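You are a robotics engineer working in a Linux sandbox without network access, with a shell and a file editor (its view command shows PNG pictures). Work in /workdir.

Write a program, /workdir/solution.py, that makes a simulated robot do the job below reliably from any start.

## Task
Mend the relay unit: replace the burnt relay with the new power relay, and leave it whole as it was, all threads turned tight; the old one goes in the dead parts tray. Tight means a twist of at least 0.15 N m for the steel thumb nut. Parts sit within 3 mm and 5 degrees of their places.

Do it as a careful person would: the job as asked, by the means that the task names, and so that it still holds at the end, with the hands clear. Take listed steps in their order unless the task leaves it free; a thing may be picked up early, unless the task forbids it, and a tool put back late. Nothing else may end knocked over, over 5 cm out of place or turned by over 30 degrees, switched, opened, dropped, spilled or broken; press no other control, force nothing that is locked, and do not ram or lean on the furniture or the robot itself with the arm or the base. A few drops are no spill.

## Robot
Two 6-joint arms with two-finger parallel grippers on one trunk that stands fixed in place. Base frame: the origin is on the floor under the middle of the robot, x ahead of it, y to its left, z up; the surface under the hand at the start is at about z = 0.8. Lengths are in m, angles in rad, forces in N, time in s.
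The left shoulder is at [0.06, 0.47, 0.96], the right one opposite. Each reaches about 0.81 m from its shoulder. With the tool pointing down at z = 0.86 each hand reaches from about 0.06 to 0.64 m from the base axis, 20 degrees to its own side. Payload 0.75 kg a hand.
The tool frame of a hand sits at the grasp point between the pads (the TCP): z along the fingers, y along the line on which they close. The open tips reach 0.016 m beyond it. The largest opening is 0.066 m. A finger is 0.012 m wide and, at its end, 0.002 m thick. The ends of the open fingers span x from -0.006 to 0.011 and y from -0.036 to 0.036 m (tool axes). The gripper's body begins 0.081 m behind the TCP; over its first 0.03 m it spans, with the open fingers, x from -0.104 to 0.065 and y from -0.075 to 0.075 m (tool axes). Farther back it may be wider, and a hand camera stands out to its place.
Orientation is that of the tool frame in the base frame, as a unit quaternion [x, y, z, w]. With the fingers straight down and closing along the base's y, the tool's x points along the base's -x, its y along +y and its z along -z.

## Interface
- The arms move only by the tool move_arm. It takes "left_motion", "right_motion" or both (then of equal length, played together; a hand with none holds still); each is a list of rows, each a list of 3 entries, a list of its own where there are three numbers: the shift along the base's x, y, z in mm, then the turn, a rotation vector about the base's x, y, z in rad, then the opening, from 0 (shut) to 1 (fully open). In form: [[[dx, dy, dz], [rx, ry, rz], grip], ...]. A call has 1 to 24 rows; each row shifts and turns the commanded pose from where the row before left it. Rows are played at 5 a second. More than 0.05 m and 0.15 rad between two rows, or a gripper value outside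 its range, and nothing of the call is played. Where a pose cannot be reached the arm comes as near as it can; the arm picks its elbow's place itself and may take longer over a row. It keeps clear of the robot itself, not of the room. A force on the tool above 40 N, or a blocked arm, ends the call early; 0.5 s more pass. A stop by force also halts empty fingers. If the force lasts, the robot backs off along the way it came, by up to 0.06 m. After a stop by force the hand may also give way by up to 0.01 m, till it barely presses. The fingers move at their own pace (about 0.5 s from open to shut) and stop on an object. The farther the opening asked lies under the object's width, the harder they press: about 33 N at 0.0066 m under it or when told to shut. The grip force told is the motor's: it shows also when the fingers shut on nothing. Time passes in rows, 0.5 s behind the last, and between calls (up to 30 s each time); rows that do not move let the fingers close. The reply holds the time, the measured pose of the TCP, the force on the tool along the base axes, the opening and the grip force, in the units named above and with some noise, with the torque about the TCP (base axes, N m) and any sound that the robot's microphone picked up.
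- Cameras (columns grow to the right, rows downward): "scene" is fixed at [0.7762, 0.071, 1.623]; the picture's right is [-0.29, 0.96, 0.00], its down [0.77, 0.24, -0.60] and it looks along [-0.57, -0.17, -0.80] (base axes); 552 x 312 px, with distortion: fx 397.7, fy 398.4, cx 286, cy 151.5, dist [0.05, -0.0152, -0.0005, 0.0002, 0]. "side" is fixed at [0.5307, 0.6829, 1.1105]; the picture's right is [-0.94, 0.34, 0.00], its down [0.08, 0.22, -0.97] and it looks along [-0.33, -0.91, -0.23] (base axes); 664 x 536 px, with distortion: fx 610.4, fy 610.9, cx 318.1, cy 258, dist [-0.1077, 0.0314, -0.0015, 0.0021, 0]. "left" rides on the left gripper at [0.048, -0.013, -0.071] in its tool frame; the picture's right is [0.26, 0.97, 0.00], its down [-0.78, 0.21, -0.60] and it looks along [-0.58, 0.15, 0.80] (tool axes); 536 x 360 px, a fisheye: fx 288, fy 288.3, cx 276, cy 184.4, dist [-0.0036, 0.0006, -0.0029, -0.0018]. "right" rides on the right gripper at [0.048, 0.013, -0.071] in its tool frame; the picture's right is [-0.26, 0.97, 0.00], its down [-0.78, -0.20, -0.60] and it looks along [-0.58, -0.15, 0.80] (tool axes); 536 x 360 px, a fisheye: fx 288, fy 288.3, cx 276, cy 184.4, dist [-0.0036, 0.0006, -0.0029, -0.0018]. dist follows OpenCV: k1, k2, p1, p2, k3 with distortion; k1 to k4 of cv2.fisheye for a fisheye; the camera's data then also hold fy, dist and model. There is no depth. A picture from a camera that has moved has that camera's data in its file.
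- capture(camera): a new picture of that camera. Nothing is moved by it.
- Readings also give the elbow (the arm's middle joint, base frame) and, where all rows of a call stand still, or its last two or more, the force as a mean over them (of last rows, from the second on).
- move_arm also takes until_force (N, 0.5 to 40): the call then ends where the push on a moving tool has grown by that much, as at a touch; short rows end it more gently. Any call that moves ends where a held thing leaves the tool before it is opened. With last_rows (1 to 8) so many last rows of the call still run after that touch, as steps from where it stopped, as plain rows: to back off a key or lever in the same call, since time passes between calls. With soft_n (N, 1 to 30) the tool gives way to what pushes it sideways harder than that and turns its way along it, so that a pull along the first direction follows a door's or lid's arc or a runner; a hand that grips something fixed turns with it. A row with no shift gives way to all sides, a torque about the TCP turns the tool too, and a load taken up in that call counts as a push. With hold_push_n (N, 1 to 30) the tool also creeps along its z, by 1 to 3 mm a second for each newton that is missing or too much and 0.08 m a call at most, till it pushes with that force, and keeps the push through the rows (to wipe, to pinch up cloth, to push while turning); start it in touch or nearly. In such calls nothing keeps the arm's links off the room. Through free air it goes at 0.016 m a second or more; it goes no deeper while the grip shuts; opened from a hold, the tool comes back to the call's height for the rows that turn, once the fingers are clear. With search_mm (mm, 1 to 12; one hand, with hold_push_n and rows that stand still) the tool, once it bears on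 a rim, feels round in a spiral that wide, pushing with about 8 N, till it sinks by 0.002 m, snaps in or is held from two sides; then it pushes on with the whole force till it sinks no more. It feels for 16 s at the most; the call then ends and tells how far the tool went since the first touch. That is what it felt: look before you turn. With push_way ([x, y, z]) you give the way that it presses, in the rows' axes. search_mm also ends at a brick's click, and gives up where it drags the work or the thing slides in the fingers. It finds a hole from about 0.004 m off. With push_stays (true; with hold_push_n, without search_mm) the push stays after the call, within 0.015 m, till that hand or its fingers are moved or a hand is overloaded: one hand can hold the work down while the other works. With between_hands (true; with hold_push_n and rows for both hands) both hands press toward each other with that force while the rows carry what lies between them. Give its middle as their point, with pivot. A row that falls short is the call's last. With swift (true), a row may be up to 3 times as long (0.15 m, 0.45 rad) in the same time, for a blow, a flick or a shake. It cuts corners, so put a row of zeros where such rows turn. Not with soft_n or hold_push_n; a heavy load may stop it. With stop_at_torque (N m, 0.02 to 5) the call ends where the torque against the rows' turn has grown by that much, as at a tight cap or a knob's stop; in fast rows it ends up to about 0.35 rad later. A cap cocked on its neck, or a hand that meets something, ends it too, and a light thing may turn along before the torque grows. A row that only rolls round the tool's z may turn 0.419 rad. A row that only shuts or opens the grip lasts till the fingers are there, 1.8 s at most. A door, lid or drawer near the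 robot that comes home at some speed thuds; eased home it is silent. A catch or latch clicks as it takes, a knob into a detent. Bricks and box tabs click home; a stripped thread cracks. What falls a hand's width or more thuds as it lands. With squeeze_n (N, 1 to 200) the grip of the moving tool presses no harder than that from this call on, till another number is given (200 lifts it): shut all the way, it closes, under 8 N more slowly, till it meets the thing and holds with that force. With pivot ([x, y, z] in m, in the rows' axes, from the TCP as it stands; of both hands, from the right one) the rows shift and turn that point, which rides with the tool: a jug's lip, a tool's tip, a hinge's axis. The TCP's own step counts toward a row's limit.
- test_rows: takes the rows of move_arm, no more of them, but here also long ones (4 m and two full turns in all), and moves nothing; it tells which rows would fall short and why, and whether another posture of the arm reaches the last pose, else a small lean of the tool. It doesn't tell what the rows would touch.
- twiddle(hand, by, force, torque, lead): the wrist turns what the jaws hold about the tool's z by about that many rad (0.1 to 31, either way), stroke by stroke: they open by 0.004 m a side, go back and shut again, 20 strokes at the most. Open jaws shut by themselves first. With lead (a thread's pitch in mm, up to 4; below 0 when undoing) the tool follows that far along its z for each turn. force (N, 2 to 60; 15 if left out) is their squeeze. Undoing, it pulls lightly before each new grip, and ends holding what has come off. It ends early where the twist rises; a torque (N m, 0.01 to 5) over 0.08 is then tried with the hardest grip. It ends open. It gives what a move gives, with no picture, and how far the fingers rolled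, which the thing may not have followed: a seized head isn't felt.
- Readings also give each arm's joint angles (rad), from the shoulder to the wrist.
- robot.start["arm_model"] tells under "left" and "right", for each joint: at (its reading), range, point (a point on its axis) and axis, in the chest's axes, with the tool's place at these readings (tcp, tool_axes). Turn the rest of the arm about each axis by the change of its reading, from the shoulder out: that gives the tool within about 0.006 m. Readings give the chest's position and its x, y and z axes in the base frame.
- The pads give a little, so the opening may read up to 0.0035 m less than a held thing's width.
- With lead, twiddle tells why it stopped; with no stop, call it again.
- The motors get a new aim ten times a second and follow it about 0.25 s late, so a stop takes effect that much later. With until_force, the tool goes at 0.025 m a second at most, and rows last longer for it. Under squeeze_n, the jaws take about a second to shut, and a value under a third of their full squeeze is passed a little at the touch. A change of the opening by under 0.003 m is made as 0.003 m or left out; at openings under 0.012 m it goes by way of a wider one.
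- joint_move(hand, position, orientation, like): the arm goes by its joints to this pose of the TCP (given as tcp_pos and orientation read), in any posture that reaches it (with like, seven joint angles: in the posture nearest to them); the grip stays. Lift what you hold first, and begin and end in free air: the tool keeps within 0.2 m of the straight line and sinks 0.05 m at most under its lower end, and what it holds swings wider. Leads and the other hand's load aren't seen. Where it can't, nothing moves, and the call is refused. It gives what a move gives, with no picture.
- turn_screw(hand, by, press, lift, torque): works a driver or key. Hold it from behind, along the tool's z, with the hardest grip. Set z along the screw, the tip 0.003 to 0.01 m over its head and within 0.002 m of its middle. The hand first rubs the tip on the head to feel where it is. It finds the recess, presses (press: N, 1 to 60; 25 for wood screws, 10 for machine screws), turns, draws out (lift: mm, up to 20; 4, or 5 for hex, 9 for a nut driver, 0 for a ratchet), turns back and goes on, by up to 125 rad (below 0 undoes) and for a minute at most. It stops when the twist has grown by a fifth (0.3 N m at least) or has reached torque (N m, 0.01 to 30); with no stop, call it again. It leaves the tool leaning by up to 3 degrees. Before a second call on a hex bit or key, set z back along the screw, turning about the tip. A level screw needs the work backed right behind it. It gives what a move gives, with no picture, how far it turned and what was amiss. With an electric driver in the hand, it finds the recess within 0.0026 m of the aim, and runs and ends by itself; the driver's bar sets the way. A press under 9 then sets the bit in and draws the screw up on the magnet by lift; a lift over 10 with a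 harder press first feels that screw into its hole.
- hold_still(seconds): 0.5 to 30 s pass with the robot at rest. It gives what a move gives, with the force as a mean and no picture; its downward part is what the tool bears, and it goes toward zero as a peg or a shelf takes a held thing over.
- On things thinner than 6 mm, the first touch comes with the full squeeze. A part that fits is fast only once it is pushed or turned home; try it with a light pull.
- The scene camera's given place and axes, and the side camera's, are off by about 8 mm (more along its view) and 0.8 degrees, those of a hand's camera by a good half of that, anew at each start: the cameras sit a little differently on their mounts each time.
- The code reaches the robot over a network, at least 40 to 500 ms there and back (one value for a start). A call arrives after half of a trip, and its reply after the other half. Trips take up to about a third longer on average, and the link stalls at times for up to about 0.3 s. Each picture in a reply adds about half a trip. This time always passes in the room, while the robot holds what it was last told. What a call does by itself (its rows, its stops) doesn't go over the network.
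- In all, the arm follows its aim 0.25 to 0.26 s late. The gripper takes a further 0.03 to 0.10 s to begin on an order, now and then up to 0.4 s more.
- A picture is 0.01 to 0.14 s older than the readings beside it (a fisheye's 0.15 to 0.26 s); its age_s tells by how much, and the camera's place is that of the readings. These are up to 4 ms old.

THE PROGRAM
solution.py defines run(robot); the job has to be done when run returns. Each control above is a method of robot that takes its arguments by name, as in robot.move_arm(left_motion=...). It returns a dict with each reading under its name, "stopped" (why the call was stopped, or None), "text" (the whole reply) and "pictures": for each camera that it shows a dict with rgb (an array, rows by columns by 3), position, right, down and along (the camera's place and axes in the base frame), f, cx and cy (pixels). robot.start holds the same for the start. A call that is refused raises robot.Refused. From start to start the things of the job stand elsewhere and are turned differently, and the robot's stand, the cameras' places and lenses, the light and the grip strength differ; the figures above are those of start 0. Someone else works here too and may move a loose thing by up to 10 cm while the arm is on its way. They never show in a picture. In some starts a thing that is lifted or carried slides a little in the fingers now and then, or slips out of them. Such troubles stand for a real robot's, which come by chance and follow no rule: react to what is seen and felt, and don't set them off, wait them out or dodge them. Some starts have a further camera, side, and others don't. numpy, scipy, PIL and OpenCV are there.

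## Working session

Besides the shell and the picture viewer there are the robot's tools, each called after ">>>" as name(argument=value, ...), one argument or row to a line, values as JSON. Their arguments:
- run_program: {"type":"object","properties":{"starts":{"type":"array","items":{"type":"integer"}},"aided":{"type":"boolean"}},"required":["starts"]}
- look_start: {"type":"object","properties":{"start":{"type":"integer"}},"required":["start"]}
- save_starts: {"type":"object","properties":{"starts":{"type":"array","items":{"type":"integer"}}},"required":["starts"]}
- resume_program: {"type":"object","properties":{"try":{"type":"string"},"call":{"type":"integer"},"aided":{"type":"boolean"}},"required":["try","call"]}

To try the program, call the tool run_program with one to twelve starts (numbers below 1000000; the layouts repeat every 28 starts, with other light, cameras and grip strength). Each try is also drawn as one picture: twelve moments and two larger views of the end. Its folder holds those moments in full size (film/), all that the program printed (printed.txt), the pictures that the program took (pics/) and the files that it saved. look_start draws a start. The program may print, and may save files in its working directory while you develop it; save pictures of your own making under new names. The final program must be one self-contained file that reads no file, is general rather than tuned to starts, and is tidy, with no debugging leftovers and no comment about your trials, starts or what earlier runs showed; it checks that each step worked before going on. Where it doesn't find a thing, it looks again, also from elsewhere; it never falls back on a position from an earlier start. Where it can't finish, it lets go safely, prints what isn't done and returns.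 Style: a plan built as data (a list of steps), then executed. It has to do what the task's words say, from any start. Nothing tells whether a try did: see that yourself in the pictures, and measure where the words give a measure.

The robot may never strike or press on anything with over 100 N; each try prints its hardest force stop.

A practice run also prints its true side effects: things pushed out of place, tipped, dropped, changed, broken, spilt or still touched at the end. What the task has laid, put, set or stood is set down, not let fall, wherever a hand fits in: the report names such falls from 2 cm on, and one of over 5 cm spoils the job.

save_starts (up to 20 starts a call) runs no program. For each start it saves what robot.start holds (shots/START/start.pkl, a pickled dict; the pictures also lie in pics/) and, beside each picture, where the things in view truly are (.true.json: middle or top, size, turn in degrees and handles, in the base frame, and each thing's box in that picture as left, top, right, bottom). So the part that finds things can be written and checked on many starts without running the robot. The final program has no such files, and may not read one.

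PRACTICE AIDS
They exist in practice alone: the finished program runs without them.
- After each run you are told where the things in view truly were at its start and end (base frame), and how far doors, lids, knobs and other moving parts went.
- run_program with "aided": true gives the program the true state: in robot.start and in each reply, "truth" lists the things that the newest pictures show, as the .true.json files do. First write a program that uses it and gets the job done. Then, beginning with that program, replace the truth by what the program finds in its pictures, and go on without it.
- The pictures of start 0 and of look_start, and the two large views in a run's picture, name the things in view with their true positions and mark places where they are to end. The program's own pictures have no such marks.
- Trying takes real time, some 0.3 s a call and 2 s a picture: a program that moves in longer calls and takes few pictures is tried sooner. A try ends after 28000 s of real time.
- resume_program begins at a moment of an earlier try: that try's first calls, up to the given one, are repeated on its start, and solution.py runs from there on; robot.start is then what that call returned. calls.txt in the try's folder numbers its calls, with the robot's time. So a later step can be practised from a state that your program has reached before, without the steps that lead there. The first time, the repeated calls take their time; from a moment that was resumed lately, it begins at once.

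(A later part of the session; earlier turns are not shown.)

View /workdir/v/m1.png

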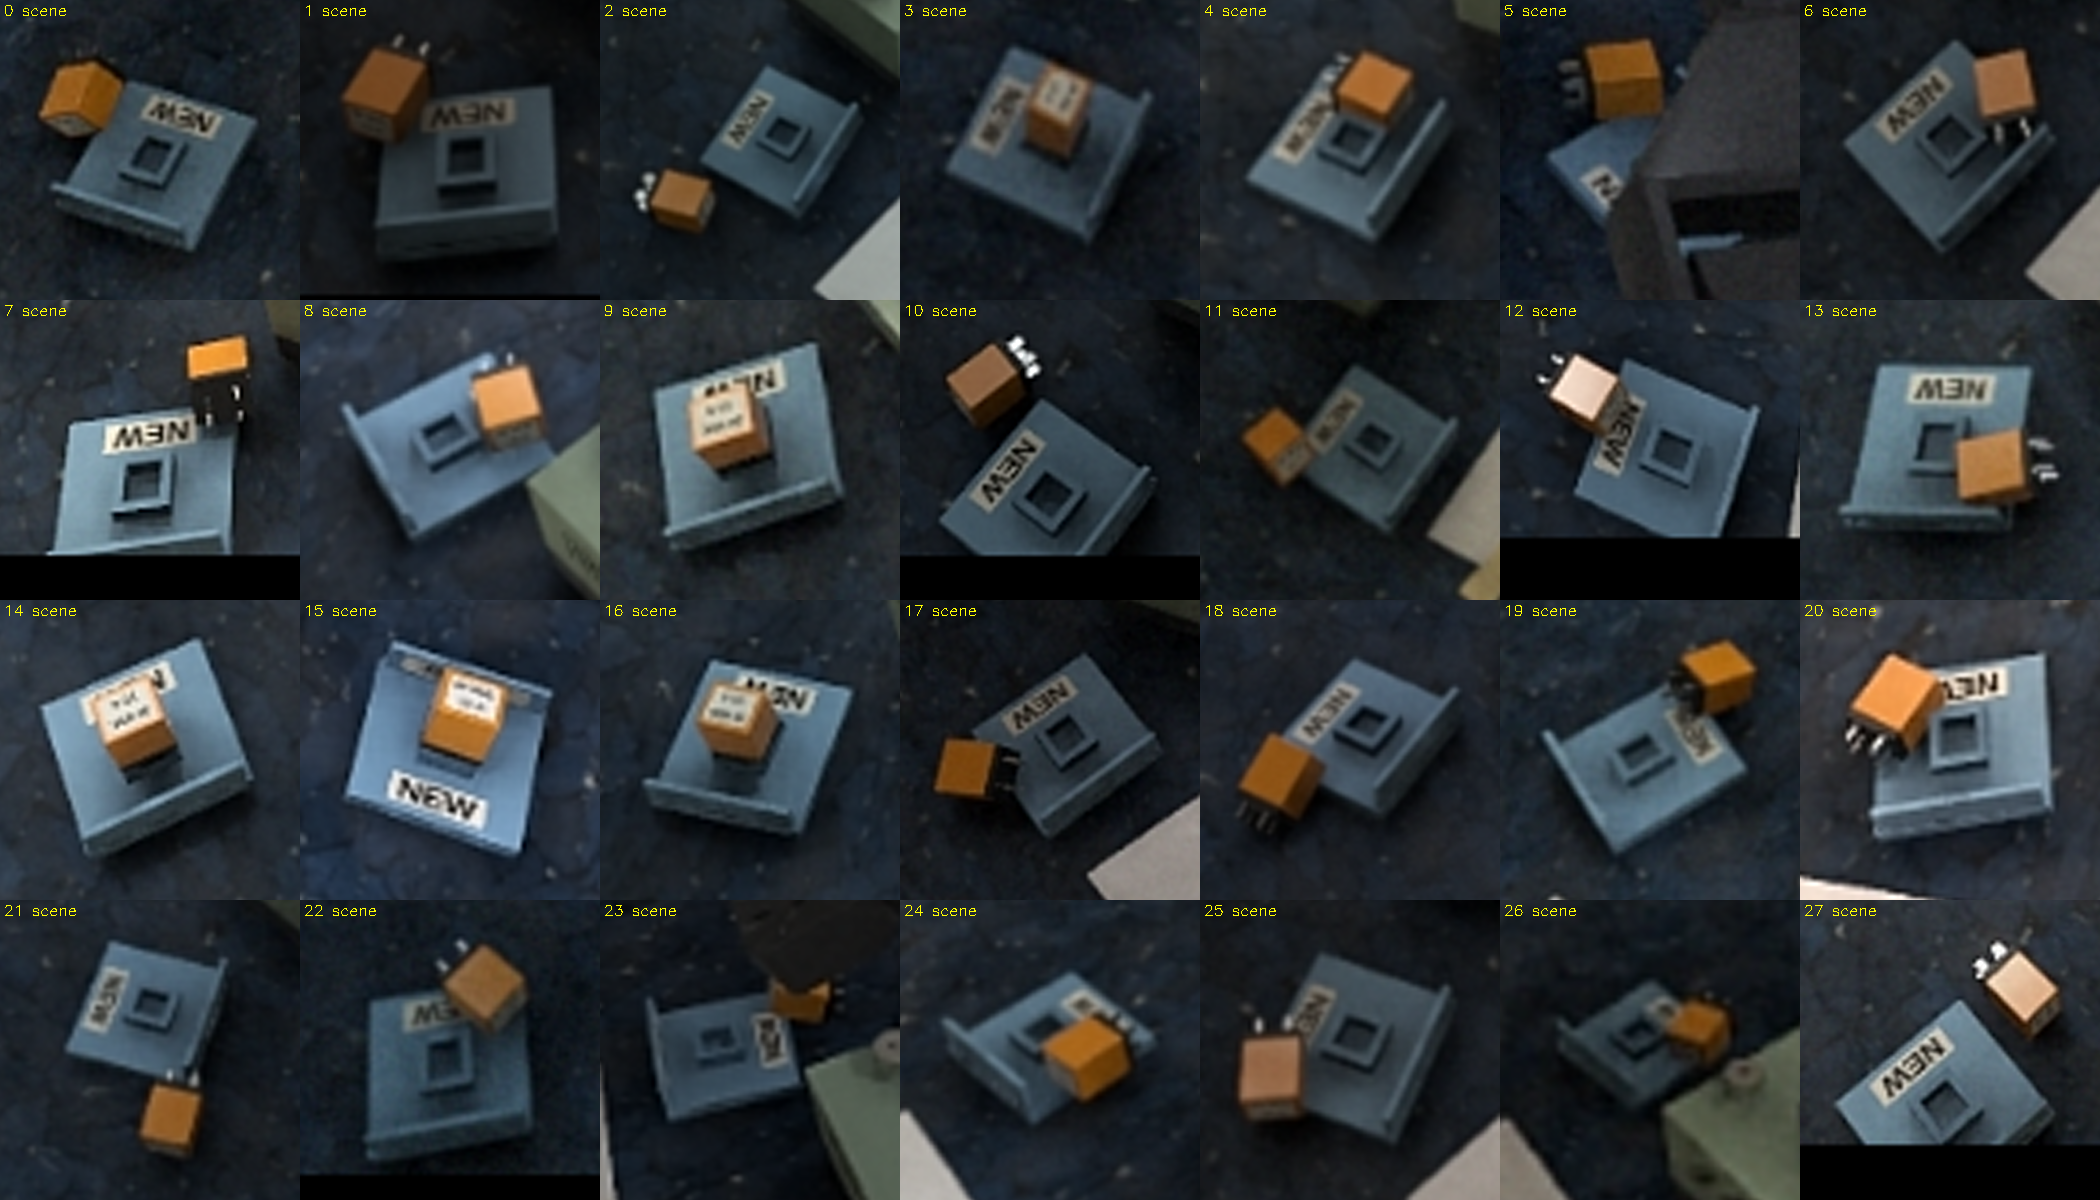

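View /workdir/v/m2.png

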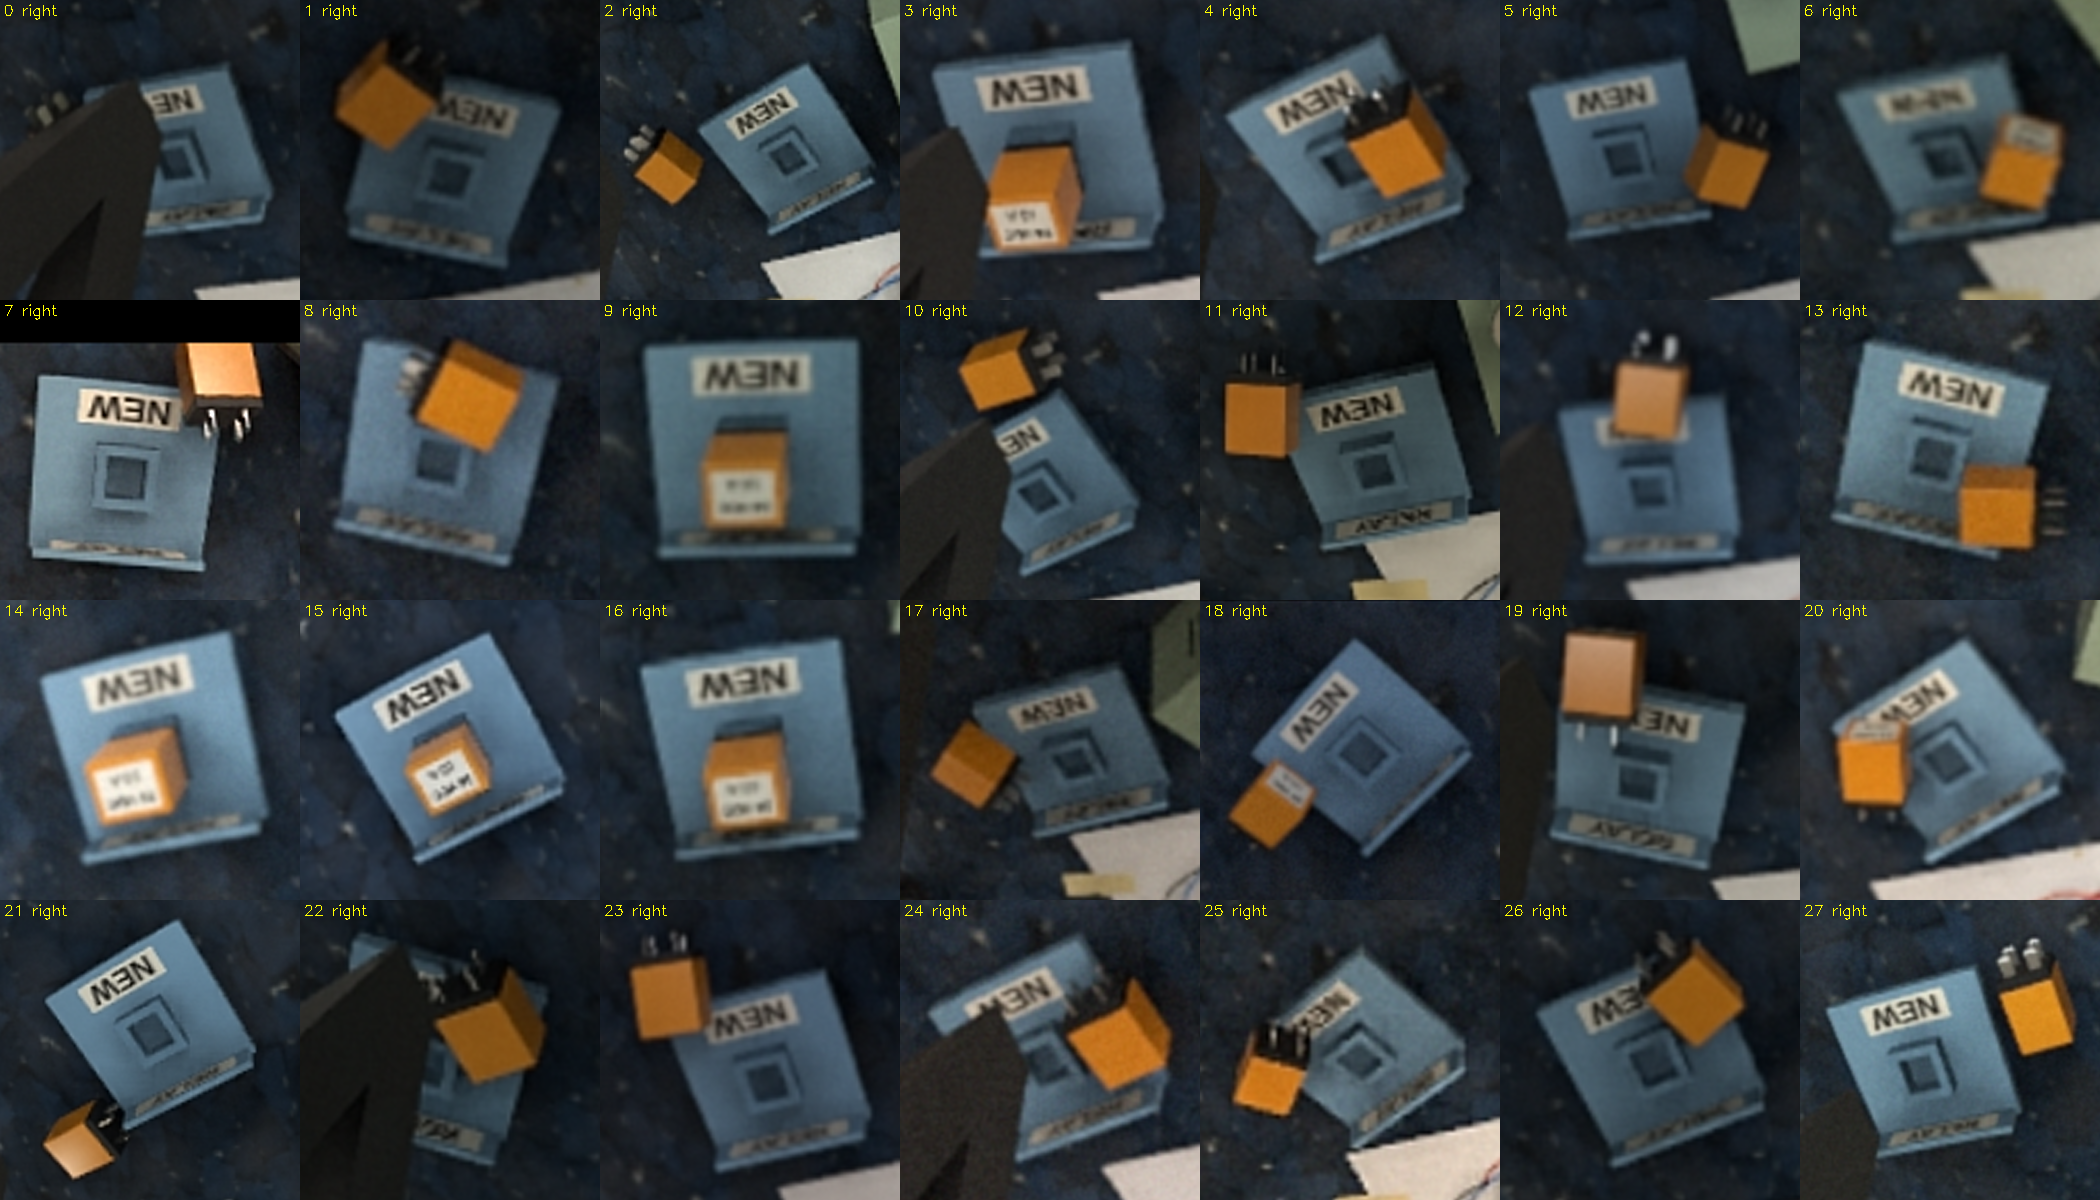

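View /workdir/v/m3.png

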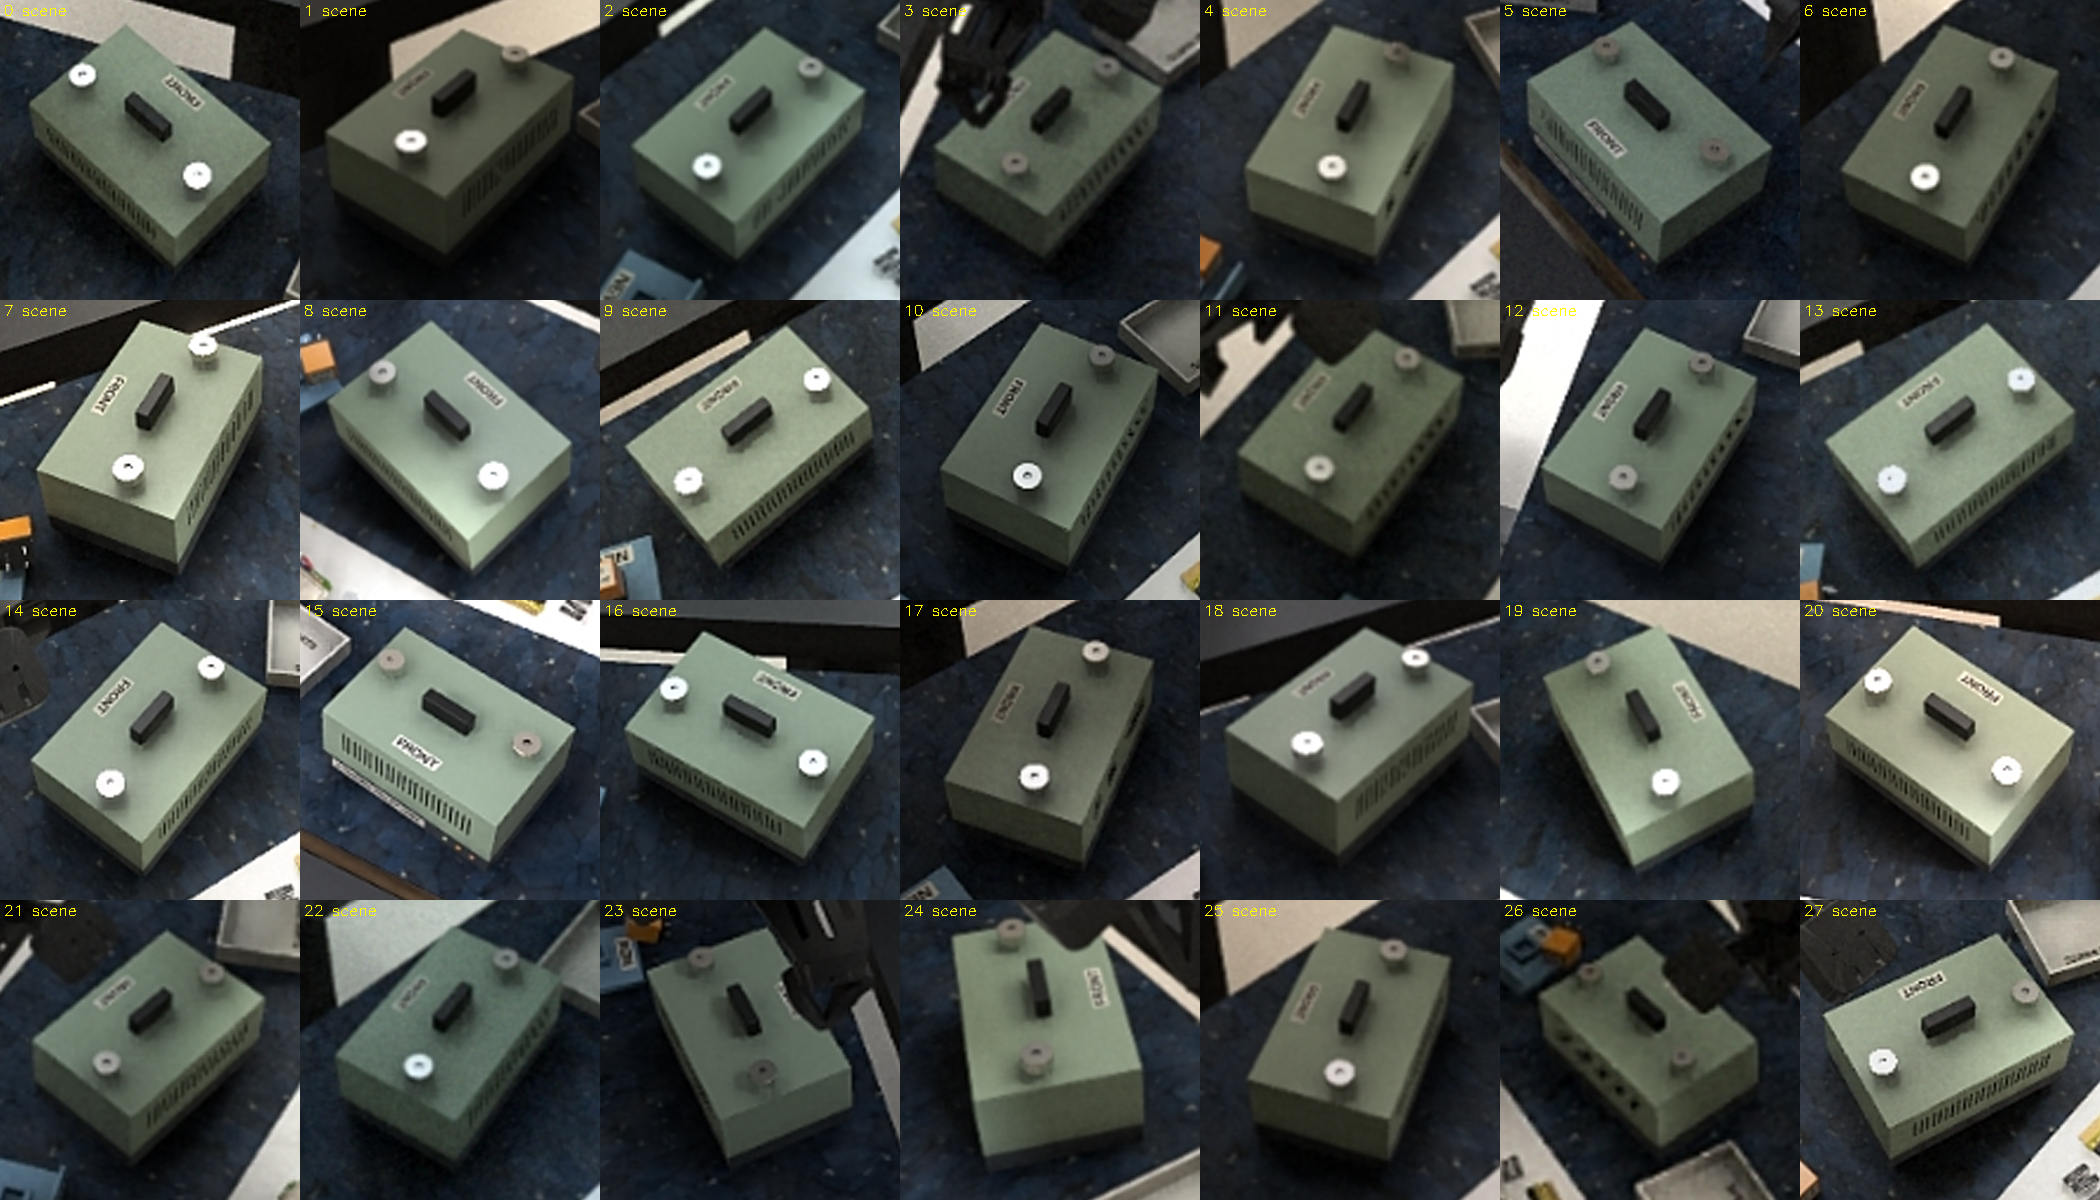

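```bash
cd /workdir; cat > mont2.py <<'E'
import pickle,numpy as np,cv2,json,sys
from PIL import Image
cam=sys.argv[1]; ss=[int(x) for x in sys.argv[2].split(',')]
ims=[]
for s in ss:
    im=pickle.load(open(f'shots/{s}/start.pkl','rb'))['pictures'][cam]['rgb'].copy()
    cv2.putText(im,f'{s}',(3,15),0,0.6,(255,255,0),2); ims.append(im)
n=4
Image.fromarray(np.vstack([np.hstack(ims[i:i+n]) for i in range(0,len(ims),n)])).save(sys.argv[3])
E
python3 mont2.py scene 0,1,2,3,4,5,6,7,8,9,10,11,12,13,15,26 v/m1.png; python3 mont2.py side 0,1,2,3,4,5,9,26 v/m2.png
```

```text
(no output)
```

View /workdir/v/m1.png

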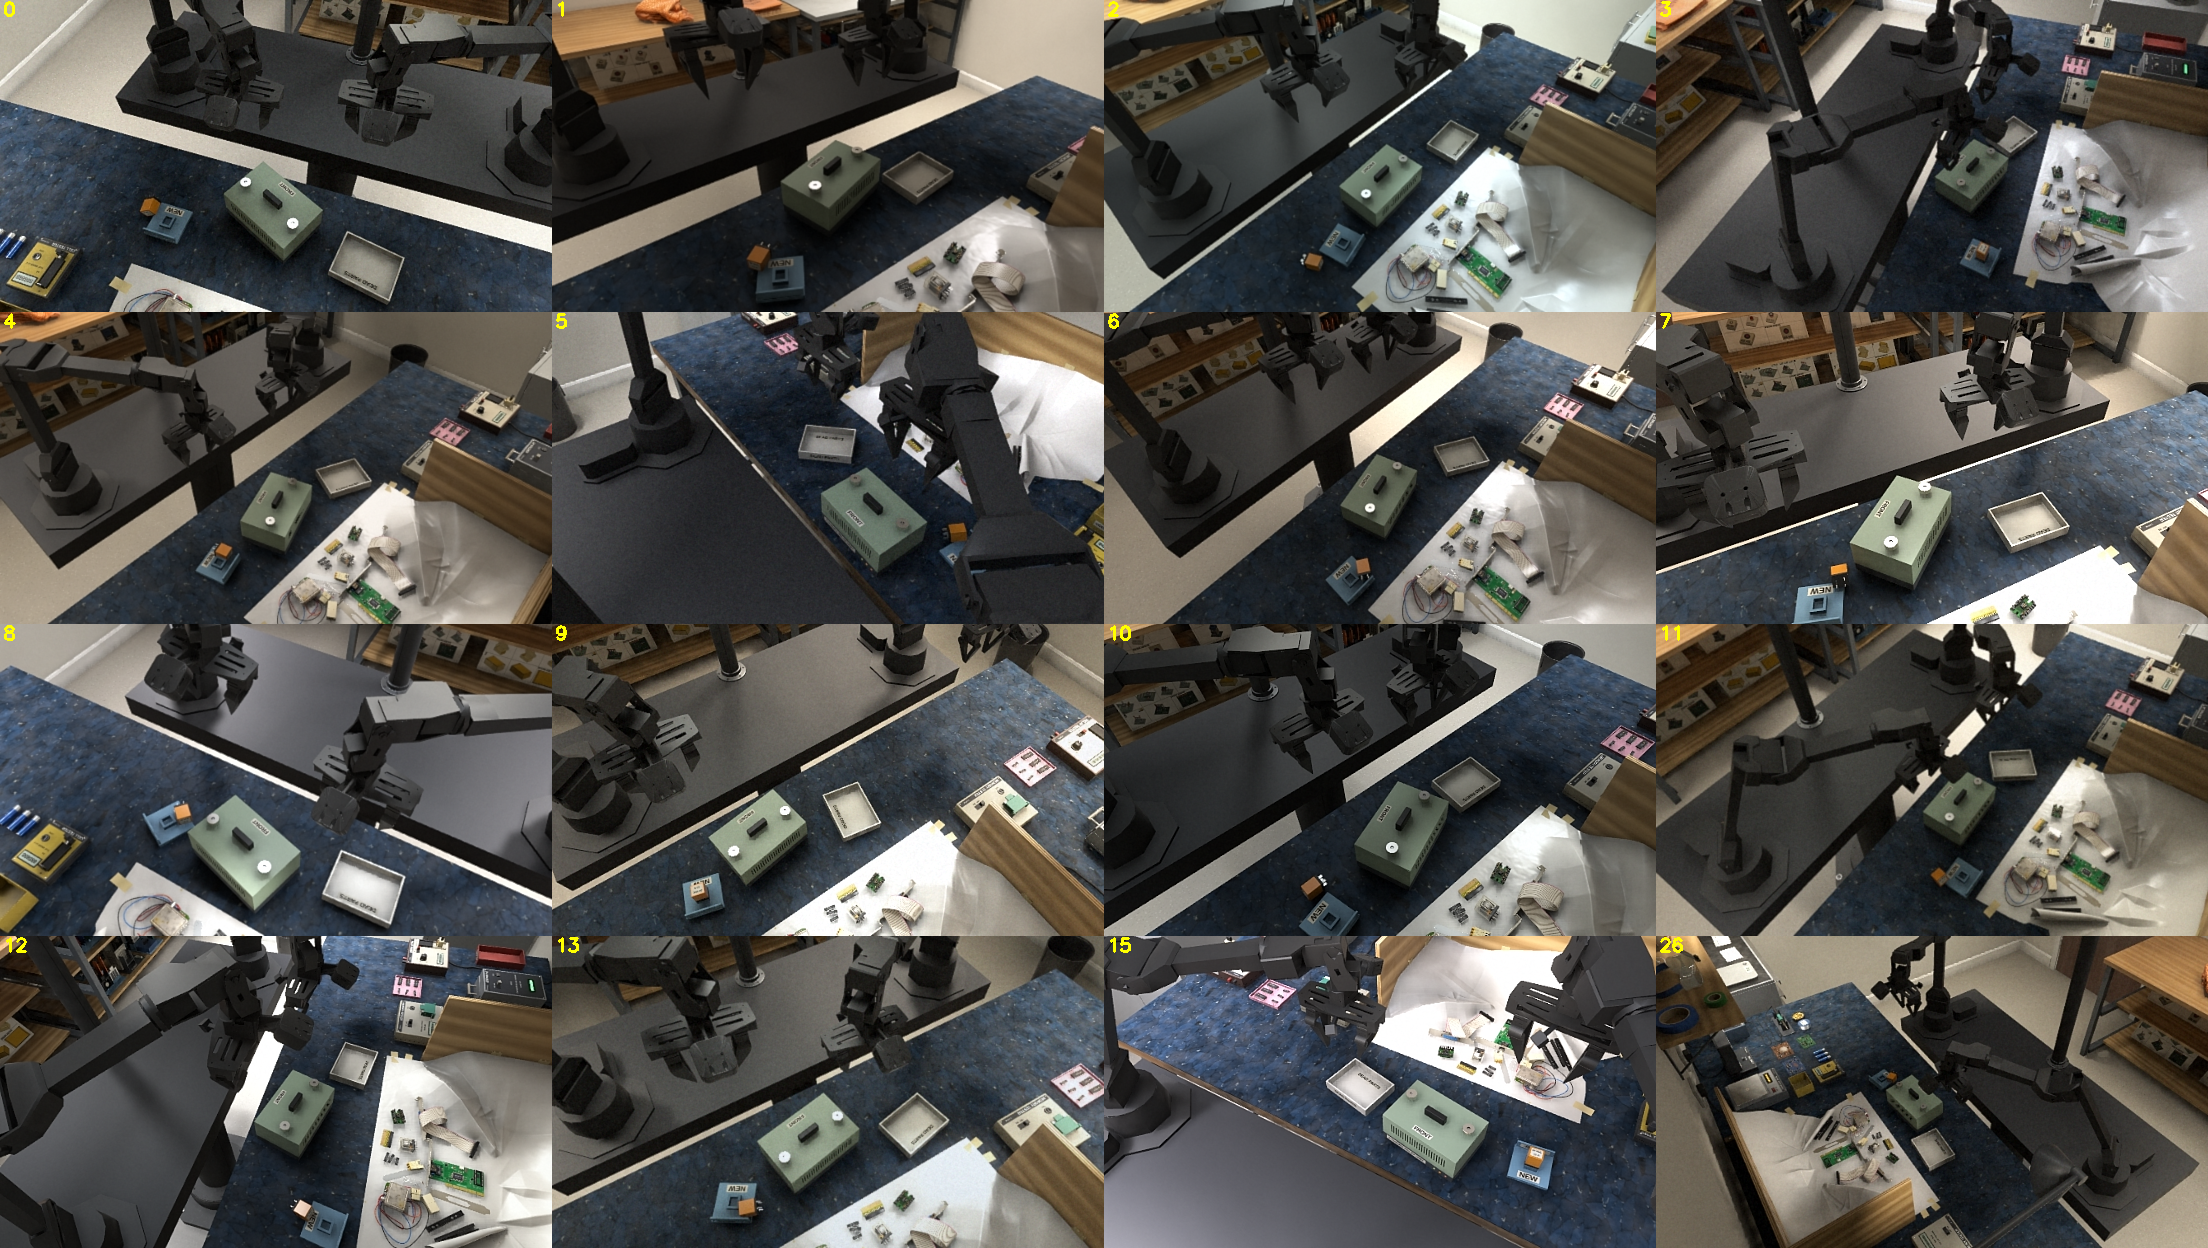

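View /workdir/v/m2.png

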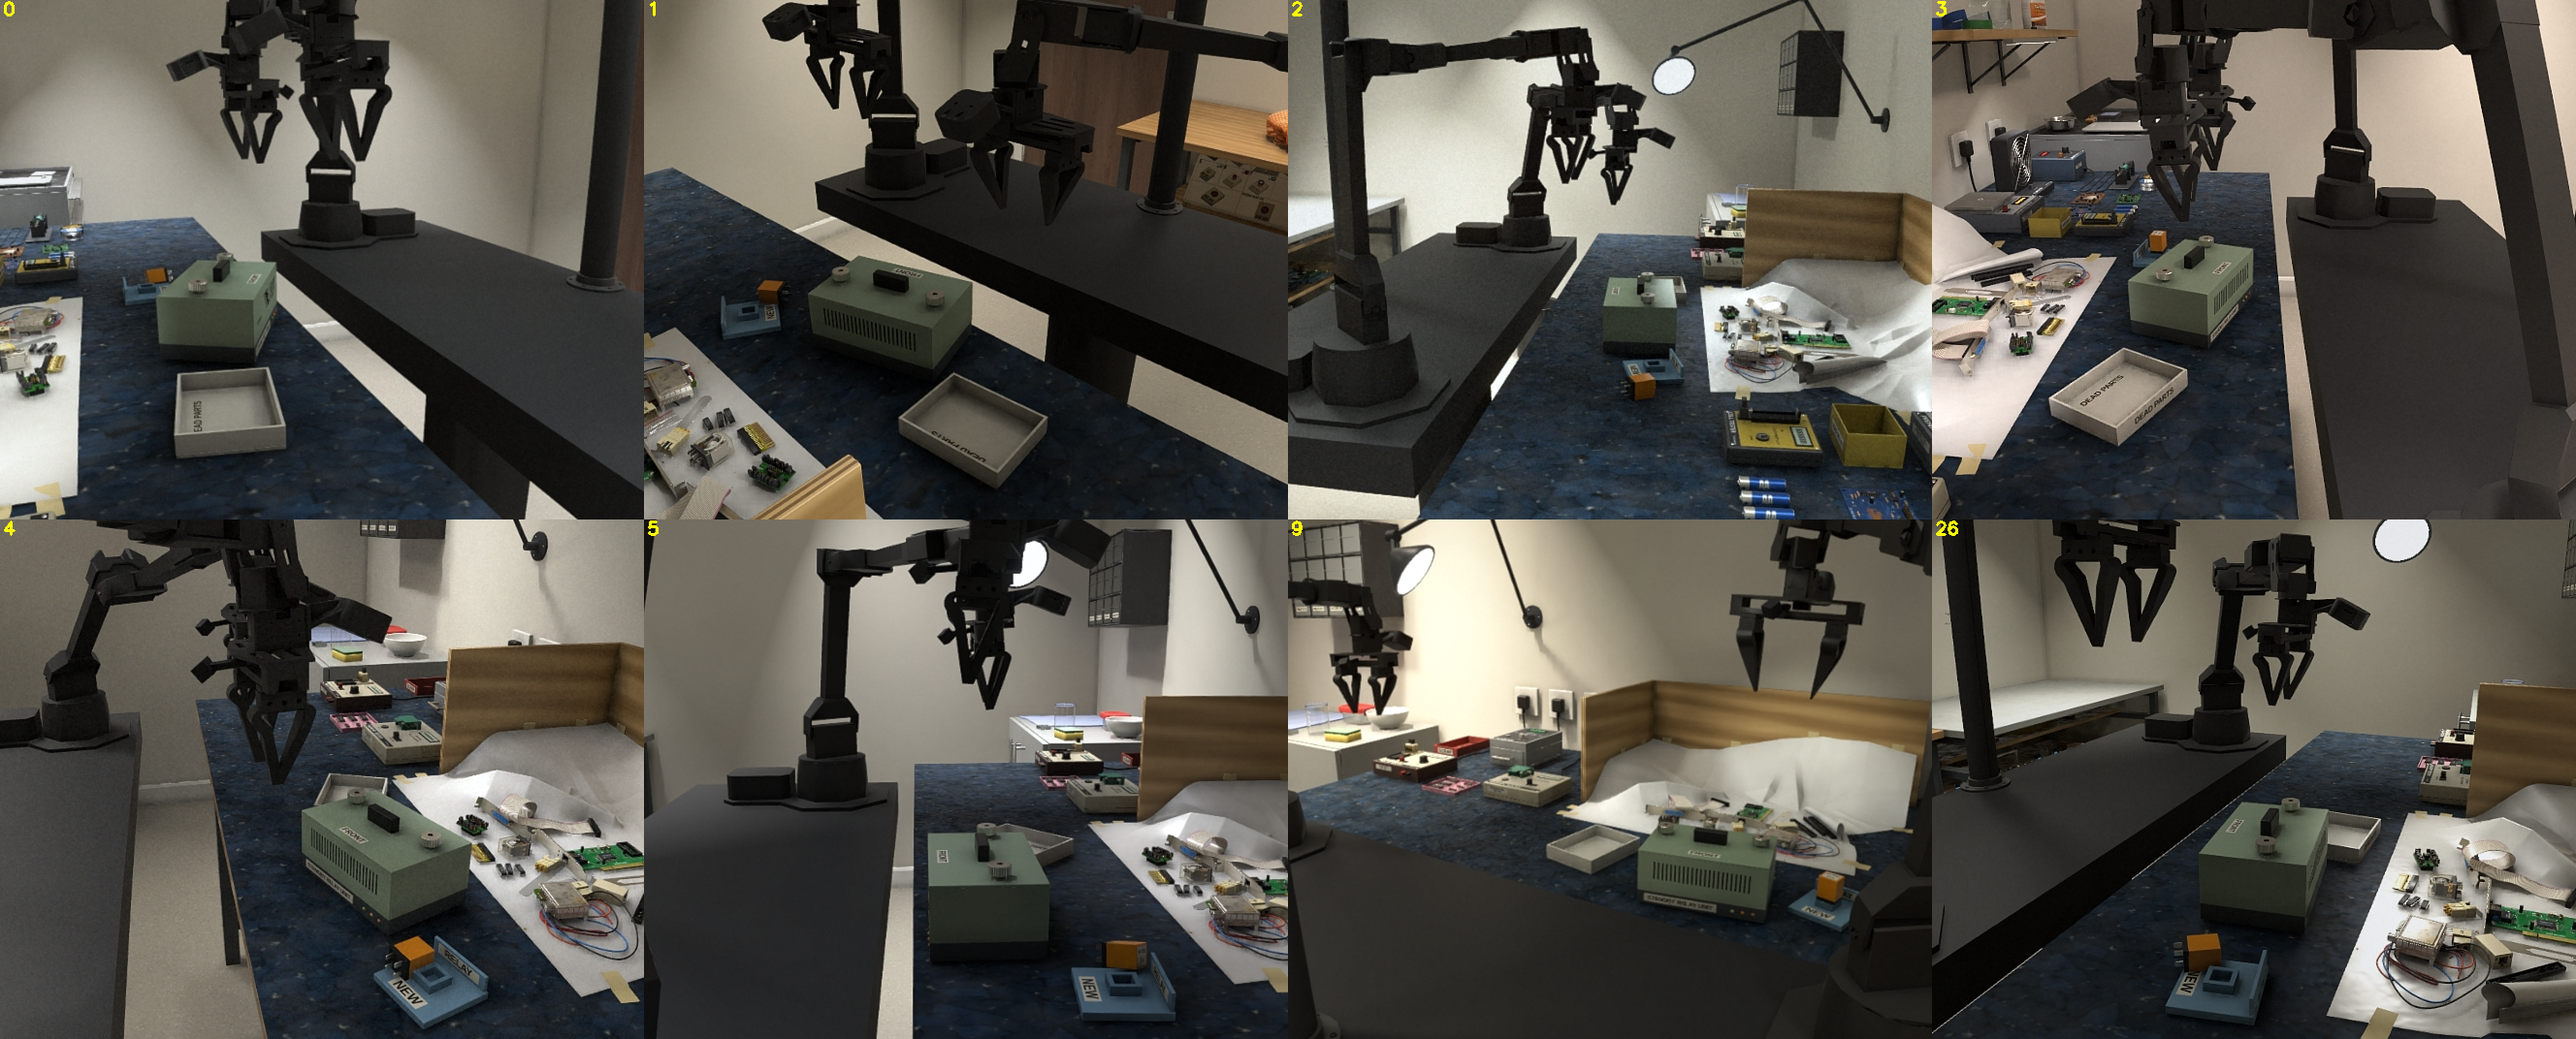

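```bash
cd /workdir; mkdir -p dev; cat > dev/base0.py <<'E'
import numpy as np, cv2, pickle, time
from scipy.spatial.transform import Rotation as Rot
np.set_printoptions(precision=4, suppress=True, linewidth=200)
def Rz(a): return Rot.from_rotvec([0,0,a]).as_matrix()
DOWN=np.diag([-1.,1,-1])
class B:
    def __init__(s,robot):
        s.r=robot; s.last=robot.start; s.log=[]; s.n=0
        s.cp={h:np.array(s.last[h+'_tcp_pos']) for h in('left','right')}
        s.cR={h:Rot.from_quat(s.last[h+'_orientation']).as_matrix() for h in('left','right')}
        s.g={'left':1.,'right':1.}
    def pos(s,h): return np.array(s.last[h+'_tcp_pos'])
    def R(s,h): return Rot.from_quat(s.last[h+'_orientation']).as_matrix()
    def rec(s,r,tag=''):
        s.last=r; s.log.append((tag,r)); return r
    def show(s,h,tag=''):
        r=s.last
        print(tag,'t',r['time'],'p',s.pos(h),'err',(s.pos(h)-s.cp[h])*1000,'rot',np.degrees(Rot.from_matrix(s.R(h)@s.cR[h].T).as_rotvec()).round(2),'F',r[h+'_force'],'T',r[h+'_wrist_torque'],'w',r[h+'_gripper_width'],r[h+'_grip_force'],'q',r[h+'_joint angles'],r['stopped'],list(r['pictures']))
    def go(s,h,p=None,R=None,g=None,step=0.03,rstep=0.14,**kw):
        p=s.cp[h] if p is None else np.array(p,float); R=s.cR[h] if R is None else R
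        if g is not None: s.g[h]=g
        d=p-s.cp[h]; rv=Rot.from_matrix(R@s.cR[h].T).as_rotvec()
        n=int(max(1,np.ceil(np.linalg.norm(d)/step),np.ceil(np.linalg.norm(rv)/rstep)))
        rows=[[list(map(float,d/n*1000)),list(map(float,rv/n)),float(s.g[h])]]*n
        for i in range(0,n,24):
            s.rec(s.r.move_arm(**{h+'_motion':rows[i:i+24]},**kw),'go')
        s.cp[h]=p; s.cR[h]=R
        return s.last
    def cap(s,c,tag=''):
        r=s.r.capture(camera=c); s.log.append(('cap '+c+' '+tag,r)); return r
    def save(s):
        pickle.dump([('start',s.r.start)]+s.log,open('log.pkl','wb'))
    def thing(s,name,r=None):
        return [t for t in (r or s.r.start)['truth'] if t['name']==name and 'centre' in t]
E
cat dev/base0.py > solution.py; cat >> solution.py <<'E'
def run(robot):
    b=B(robot)
    print([k for k in robot.start]); print(dir(robot))
    u=b.thing('relay unit')[0]; print(u)
    c=np.array(u['centre']); yaw=np.radians(u['yaw']+90)
    t0=time.time()
    b.go('left',[0.3,0.3,1.08]); print(b.last['text']); print([k for k in b.last]); b.show('left'); print(time.time()-t0)
    h='right'
    b.go(h,[c[0]-0.03,c[1],1.02],Rz(yaw)@DOWN); b.show(h)
    r=b.cap('right'); print(r['text']); print([k for k in r])
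    b.go(h); b.show(h,'still')
    for d in ([2,0,0],[2,0,0],[2,0,0],[2,0,0],[-2,0,0],[-2,0,0],[-2,0,0],[-2,0,0],[0,2,0],[0,2,0],[0,2,0],[0,-2,0],[0,-2,0],[0,-2,0],[0,0,2],[0,0,2],[0,0,2],[0,0,-2],[0,0,-2],[0,0,-2]):
        b.go(h,b.cp[h]+np.array(d)/1000); b.show(h,str(d))
    for g in (0.75,0.5,0.25,0.0,1.0):
        b.go(h,g=g); b.show(h,'g'); b.cap(h,'g%.2f'%g)
    b.go(h,[c[0],c[1],0.96]); b.show(h); b.cap(h)
    r=robot.hold_still(seconds=1); b.rec(r); b.show(h); print(r['text'])
    b.save()
    print(time.time()-t0)
E
```

```text
(no output)
```

>>> run_program(
  starts=[3],
  aided=true,
)

```text
start 3: the program ran to its end; ended at 28 s after 37 calls; force stops 0; side effects: none; picture: runs/003_start3/film.png
truly, at the start (base frame, m): relay unit middle [0.342, -0.055, 0.849], turned -109.0 degrees; unit cover middle [0.342, -0.055, 0.864], turned -109.0 degrees; power relay middle [0.433, -0.269, 0.833], turned -98.0 degrees; steel thumb nut middle [0.376, 0.007, 0.892], turned -109.0 degrees; steel thumb nut middle [0.33, -0.125, 0.892], turned -109.0 degrees; dead parts tray top [0.408, 0.168, 0.804], turned -118.0 degrees; dead parts tray middle [0.408, 0.168, 0.812], turned -118.0 degrees; relay holder middle [0.431, -0.269, 0.814], turned -98.0 degrees; jumper board middle [0.567, 0.067, 0.811], turned -73.0 degrees; edge connector adapter middle [0.55, 0.002, 0.804], turned -95.0 degrees; tin signal modulator middle [0.578, -0.143, 0.813], turned -98.0 degrees; 20-pin memory chip marked 006 middle [0.554, -0.049, 0.805], turned -102.0 degrees; red wire middle [0.581, -0.167, 0.803]; 20-pin memory chip marked 005 middle [0.564, -0.05, 0.805], turned -112.0 degrees; orange wire middle [0.589, -0.166, 0.805]; blue wire middle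 [0.59, -0.181, 0.804]
truly, at the end (base frame, m): relay unit middle [0.342, -0.055, 0.849], turned -109.0 degrees; unit cover middle [0.342, -0.055, 0.864], turned -109.0 degrees; power relay middle [0.433, -0.269, 0.833], turned -98.0 degrees; steel thumb nut middle [0.376, 0.007, 0.892], turned -109.0 degrees; steel thumb nut middle [0.33, -0.125, 0.892], turned -109.0 degrees; dead parts tray top [0.408, 0.168, 0.804], turned -118.0 degrees; 20-pin memory chip marked 006 middle [0.554, -0.049, 0.805], turned -102.0 degrees; edge connector adapter middle [0.55, 0.002, 0.804], turned -95.0 degrees; 20-pin memory chip marked 005 middle [0.564, -0.05, 0.805], turned -112.0 degrees; dead parts tray middle [0.408, 0.168, 0.812], turned -118.0 degrees; relay holder middle [0.431, -0.269, 0.814], turned -98.0 degrees; 16-pin memory chip middle [0.578, -0.054, 0.805], turned -98.0 degrees; tin signal modulator middle [0.578, -0.143, 0.813], turned -98.0 degrees; jumper board middle [0.567, 0.067, 0.811], turned -73.0 degrees; clear relay middle [0.598, -0.008, 0.812], turned -83.0 degrees; slot cover middle [0.597, -0.078, 0.805], turned -59.0 degrees
.7] rot [-1.06 -0.06 -0.11] F [2.9, 5.4, 1.1] T [-0.02, 0.07, -0.02] w 0.066 0.1 q [1.031, 0.478, 0.0, 1.035, -0.009, 1.644, 1.365] None []
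[0, 0, -2] t 19.9 p [ 0.3121 -0.0528  1.0135] err [ 0.1  2.2 -6.5] rot [-1.06 -0.06 -0.11] F [5.2, 9.2, 1.7] T [-0.04, 0.1, -0.04] w 0.066 0.1 q [1.031, 0.478, 0.0, 1.044, -0.009, 1.635, 1.365] None []
g t 20.8 p [ 0.3123 -0.053   1.0135] err [ 0.3  2.  -6.5] rot [-1.06 -0.06 -0.11] F [3.4, 6.8, 1.4] T [0.11, 0.02, -0.04] w 0.05 0.1 q [1.031, 0.478, 0.0, 1.045, -0.01, 1.634, 1.365] None []
g t 21.9 p [ 0.3124 -0.0523  1.0133] err [ 0.4  2.7 -6.7] rot [-0.83 -0.09 -0.11] F [4.6, 9.5, 1.7] T [-0.09, -0.02, -0.07] w 0.033 0.0 q [1.031, 0.478, 0.0, 1.045, -0.009, 1.63, 1.365] None []
g t 22.9 p [ 0.3124 -0.0529  1.0127] err [ 0.4  2.1 -7.3] rot [-0.94 -0.07 -0.11] F [5.9, 9.2, 2.9] T [0.0, 0.09, -0.03] w 0.017 0.0 q [1.031, 0.478, 0.0, 1.049, -0.01, 1.63, 1.363] None []
g t 24.0 p [ 0.3125 -0.0533  1.0128] err [ 0.5  1.7 -7.2] rot [-1.07 -0.17 -0.11] F [2.0, 4.3, 0.7] T [0.05, 0.04, -0.01] w 0.0 26.3 q [1.031, 0.476, 0.0, 1.049, -0.01, 1.632, 1.363] None []
g t 25.3 p [ 0.3124 -0.0532  1.0121] err [ 0.4  1.8 -7.9] rot [-1.07 -0.17 -0.11] F [4.0, 6.0, 0.3] T [0.12, 0.0, 0.04] w 0.0656 0.0 q [1.031, 0.476, 0.0, 1.052, -0.01, 1.628, 1.363] None []
 t 26.6 p [ 0.3397 -0.0545  0.9628] err [-2.3  0.5  2.8] rot [-0.   -0.7  -0.23] F [0.1, 1.0, 2.6] T [-0.01, 0.09, -0.1] w 0.0656 0.0 q [0.983, 0.52, 0.0, 1.145, -0.01, 1.47, 1.319] None []
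 t 28.2 p [ 0.3397 -0.0546  0.9624] err [-2.3  0.4  2.4] rot [-0.   -0.7  -0.23] F [0.5, 0.7, 2.1] T [-0.06, 0.08, -0.14] w 0.0656 0.1 q [0.983, 0.52, 0.0, 1.147, -0.01, 1.47, 1.318] None []
time: 28.2
left_tcp_pos: [0.2999, 0.2995, 1.0839]
left_orientation: [0.001, 1.0, 0.004, -0.006]
left_force: [1.3, -1.2, 0.2]
left_mean force: [1.86, -1.61, 0.4]
left_wrist_torque: [0.02, -0.01, 0.01]
left_gripper_width: 0.066
left_grip_force: 0.1
left_joint angles: [0.618, -0.202, 0.0, 1.714, 0.0, 1.646, 0.616]
left_elbow: [0.0579, 0.4709, 1.2659]
right_tcp_pos: [0.3397, -0.0546, 0.9624]
right_orientation: [0.167, 0.986, 0.001, 0.006]
right_force: [0.5, 0.7, 2.1]
right_mean force: [-0.04, 0.8, 2.48]
right_wrist_torque: [-0.06, 0.08, -0.14]
right_gripper_width: 0.0656
right_grip_force: 0.1
right_joint angles: [0.983, 0.52, 0.0, 1.147, -0.01, 1.47, 1.318]
right_elbow: [0.1708, -0.303, 1.1912]
chest position: [-0.0001, 0.0, 0.96]
chest axes: [[1.0, 0.0, 0.0], [0.0, 1.0, 0.0], [0.0, 0.0, 1.0]]
23.000027179718018
```

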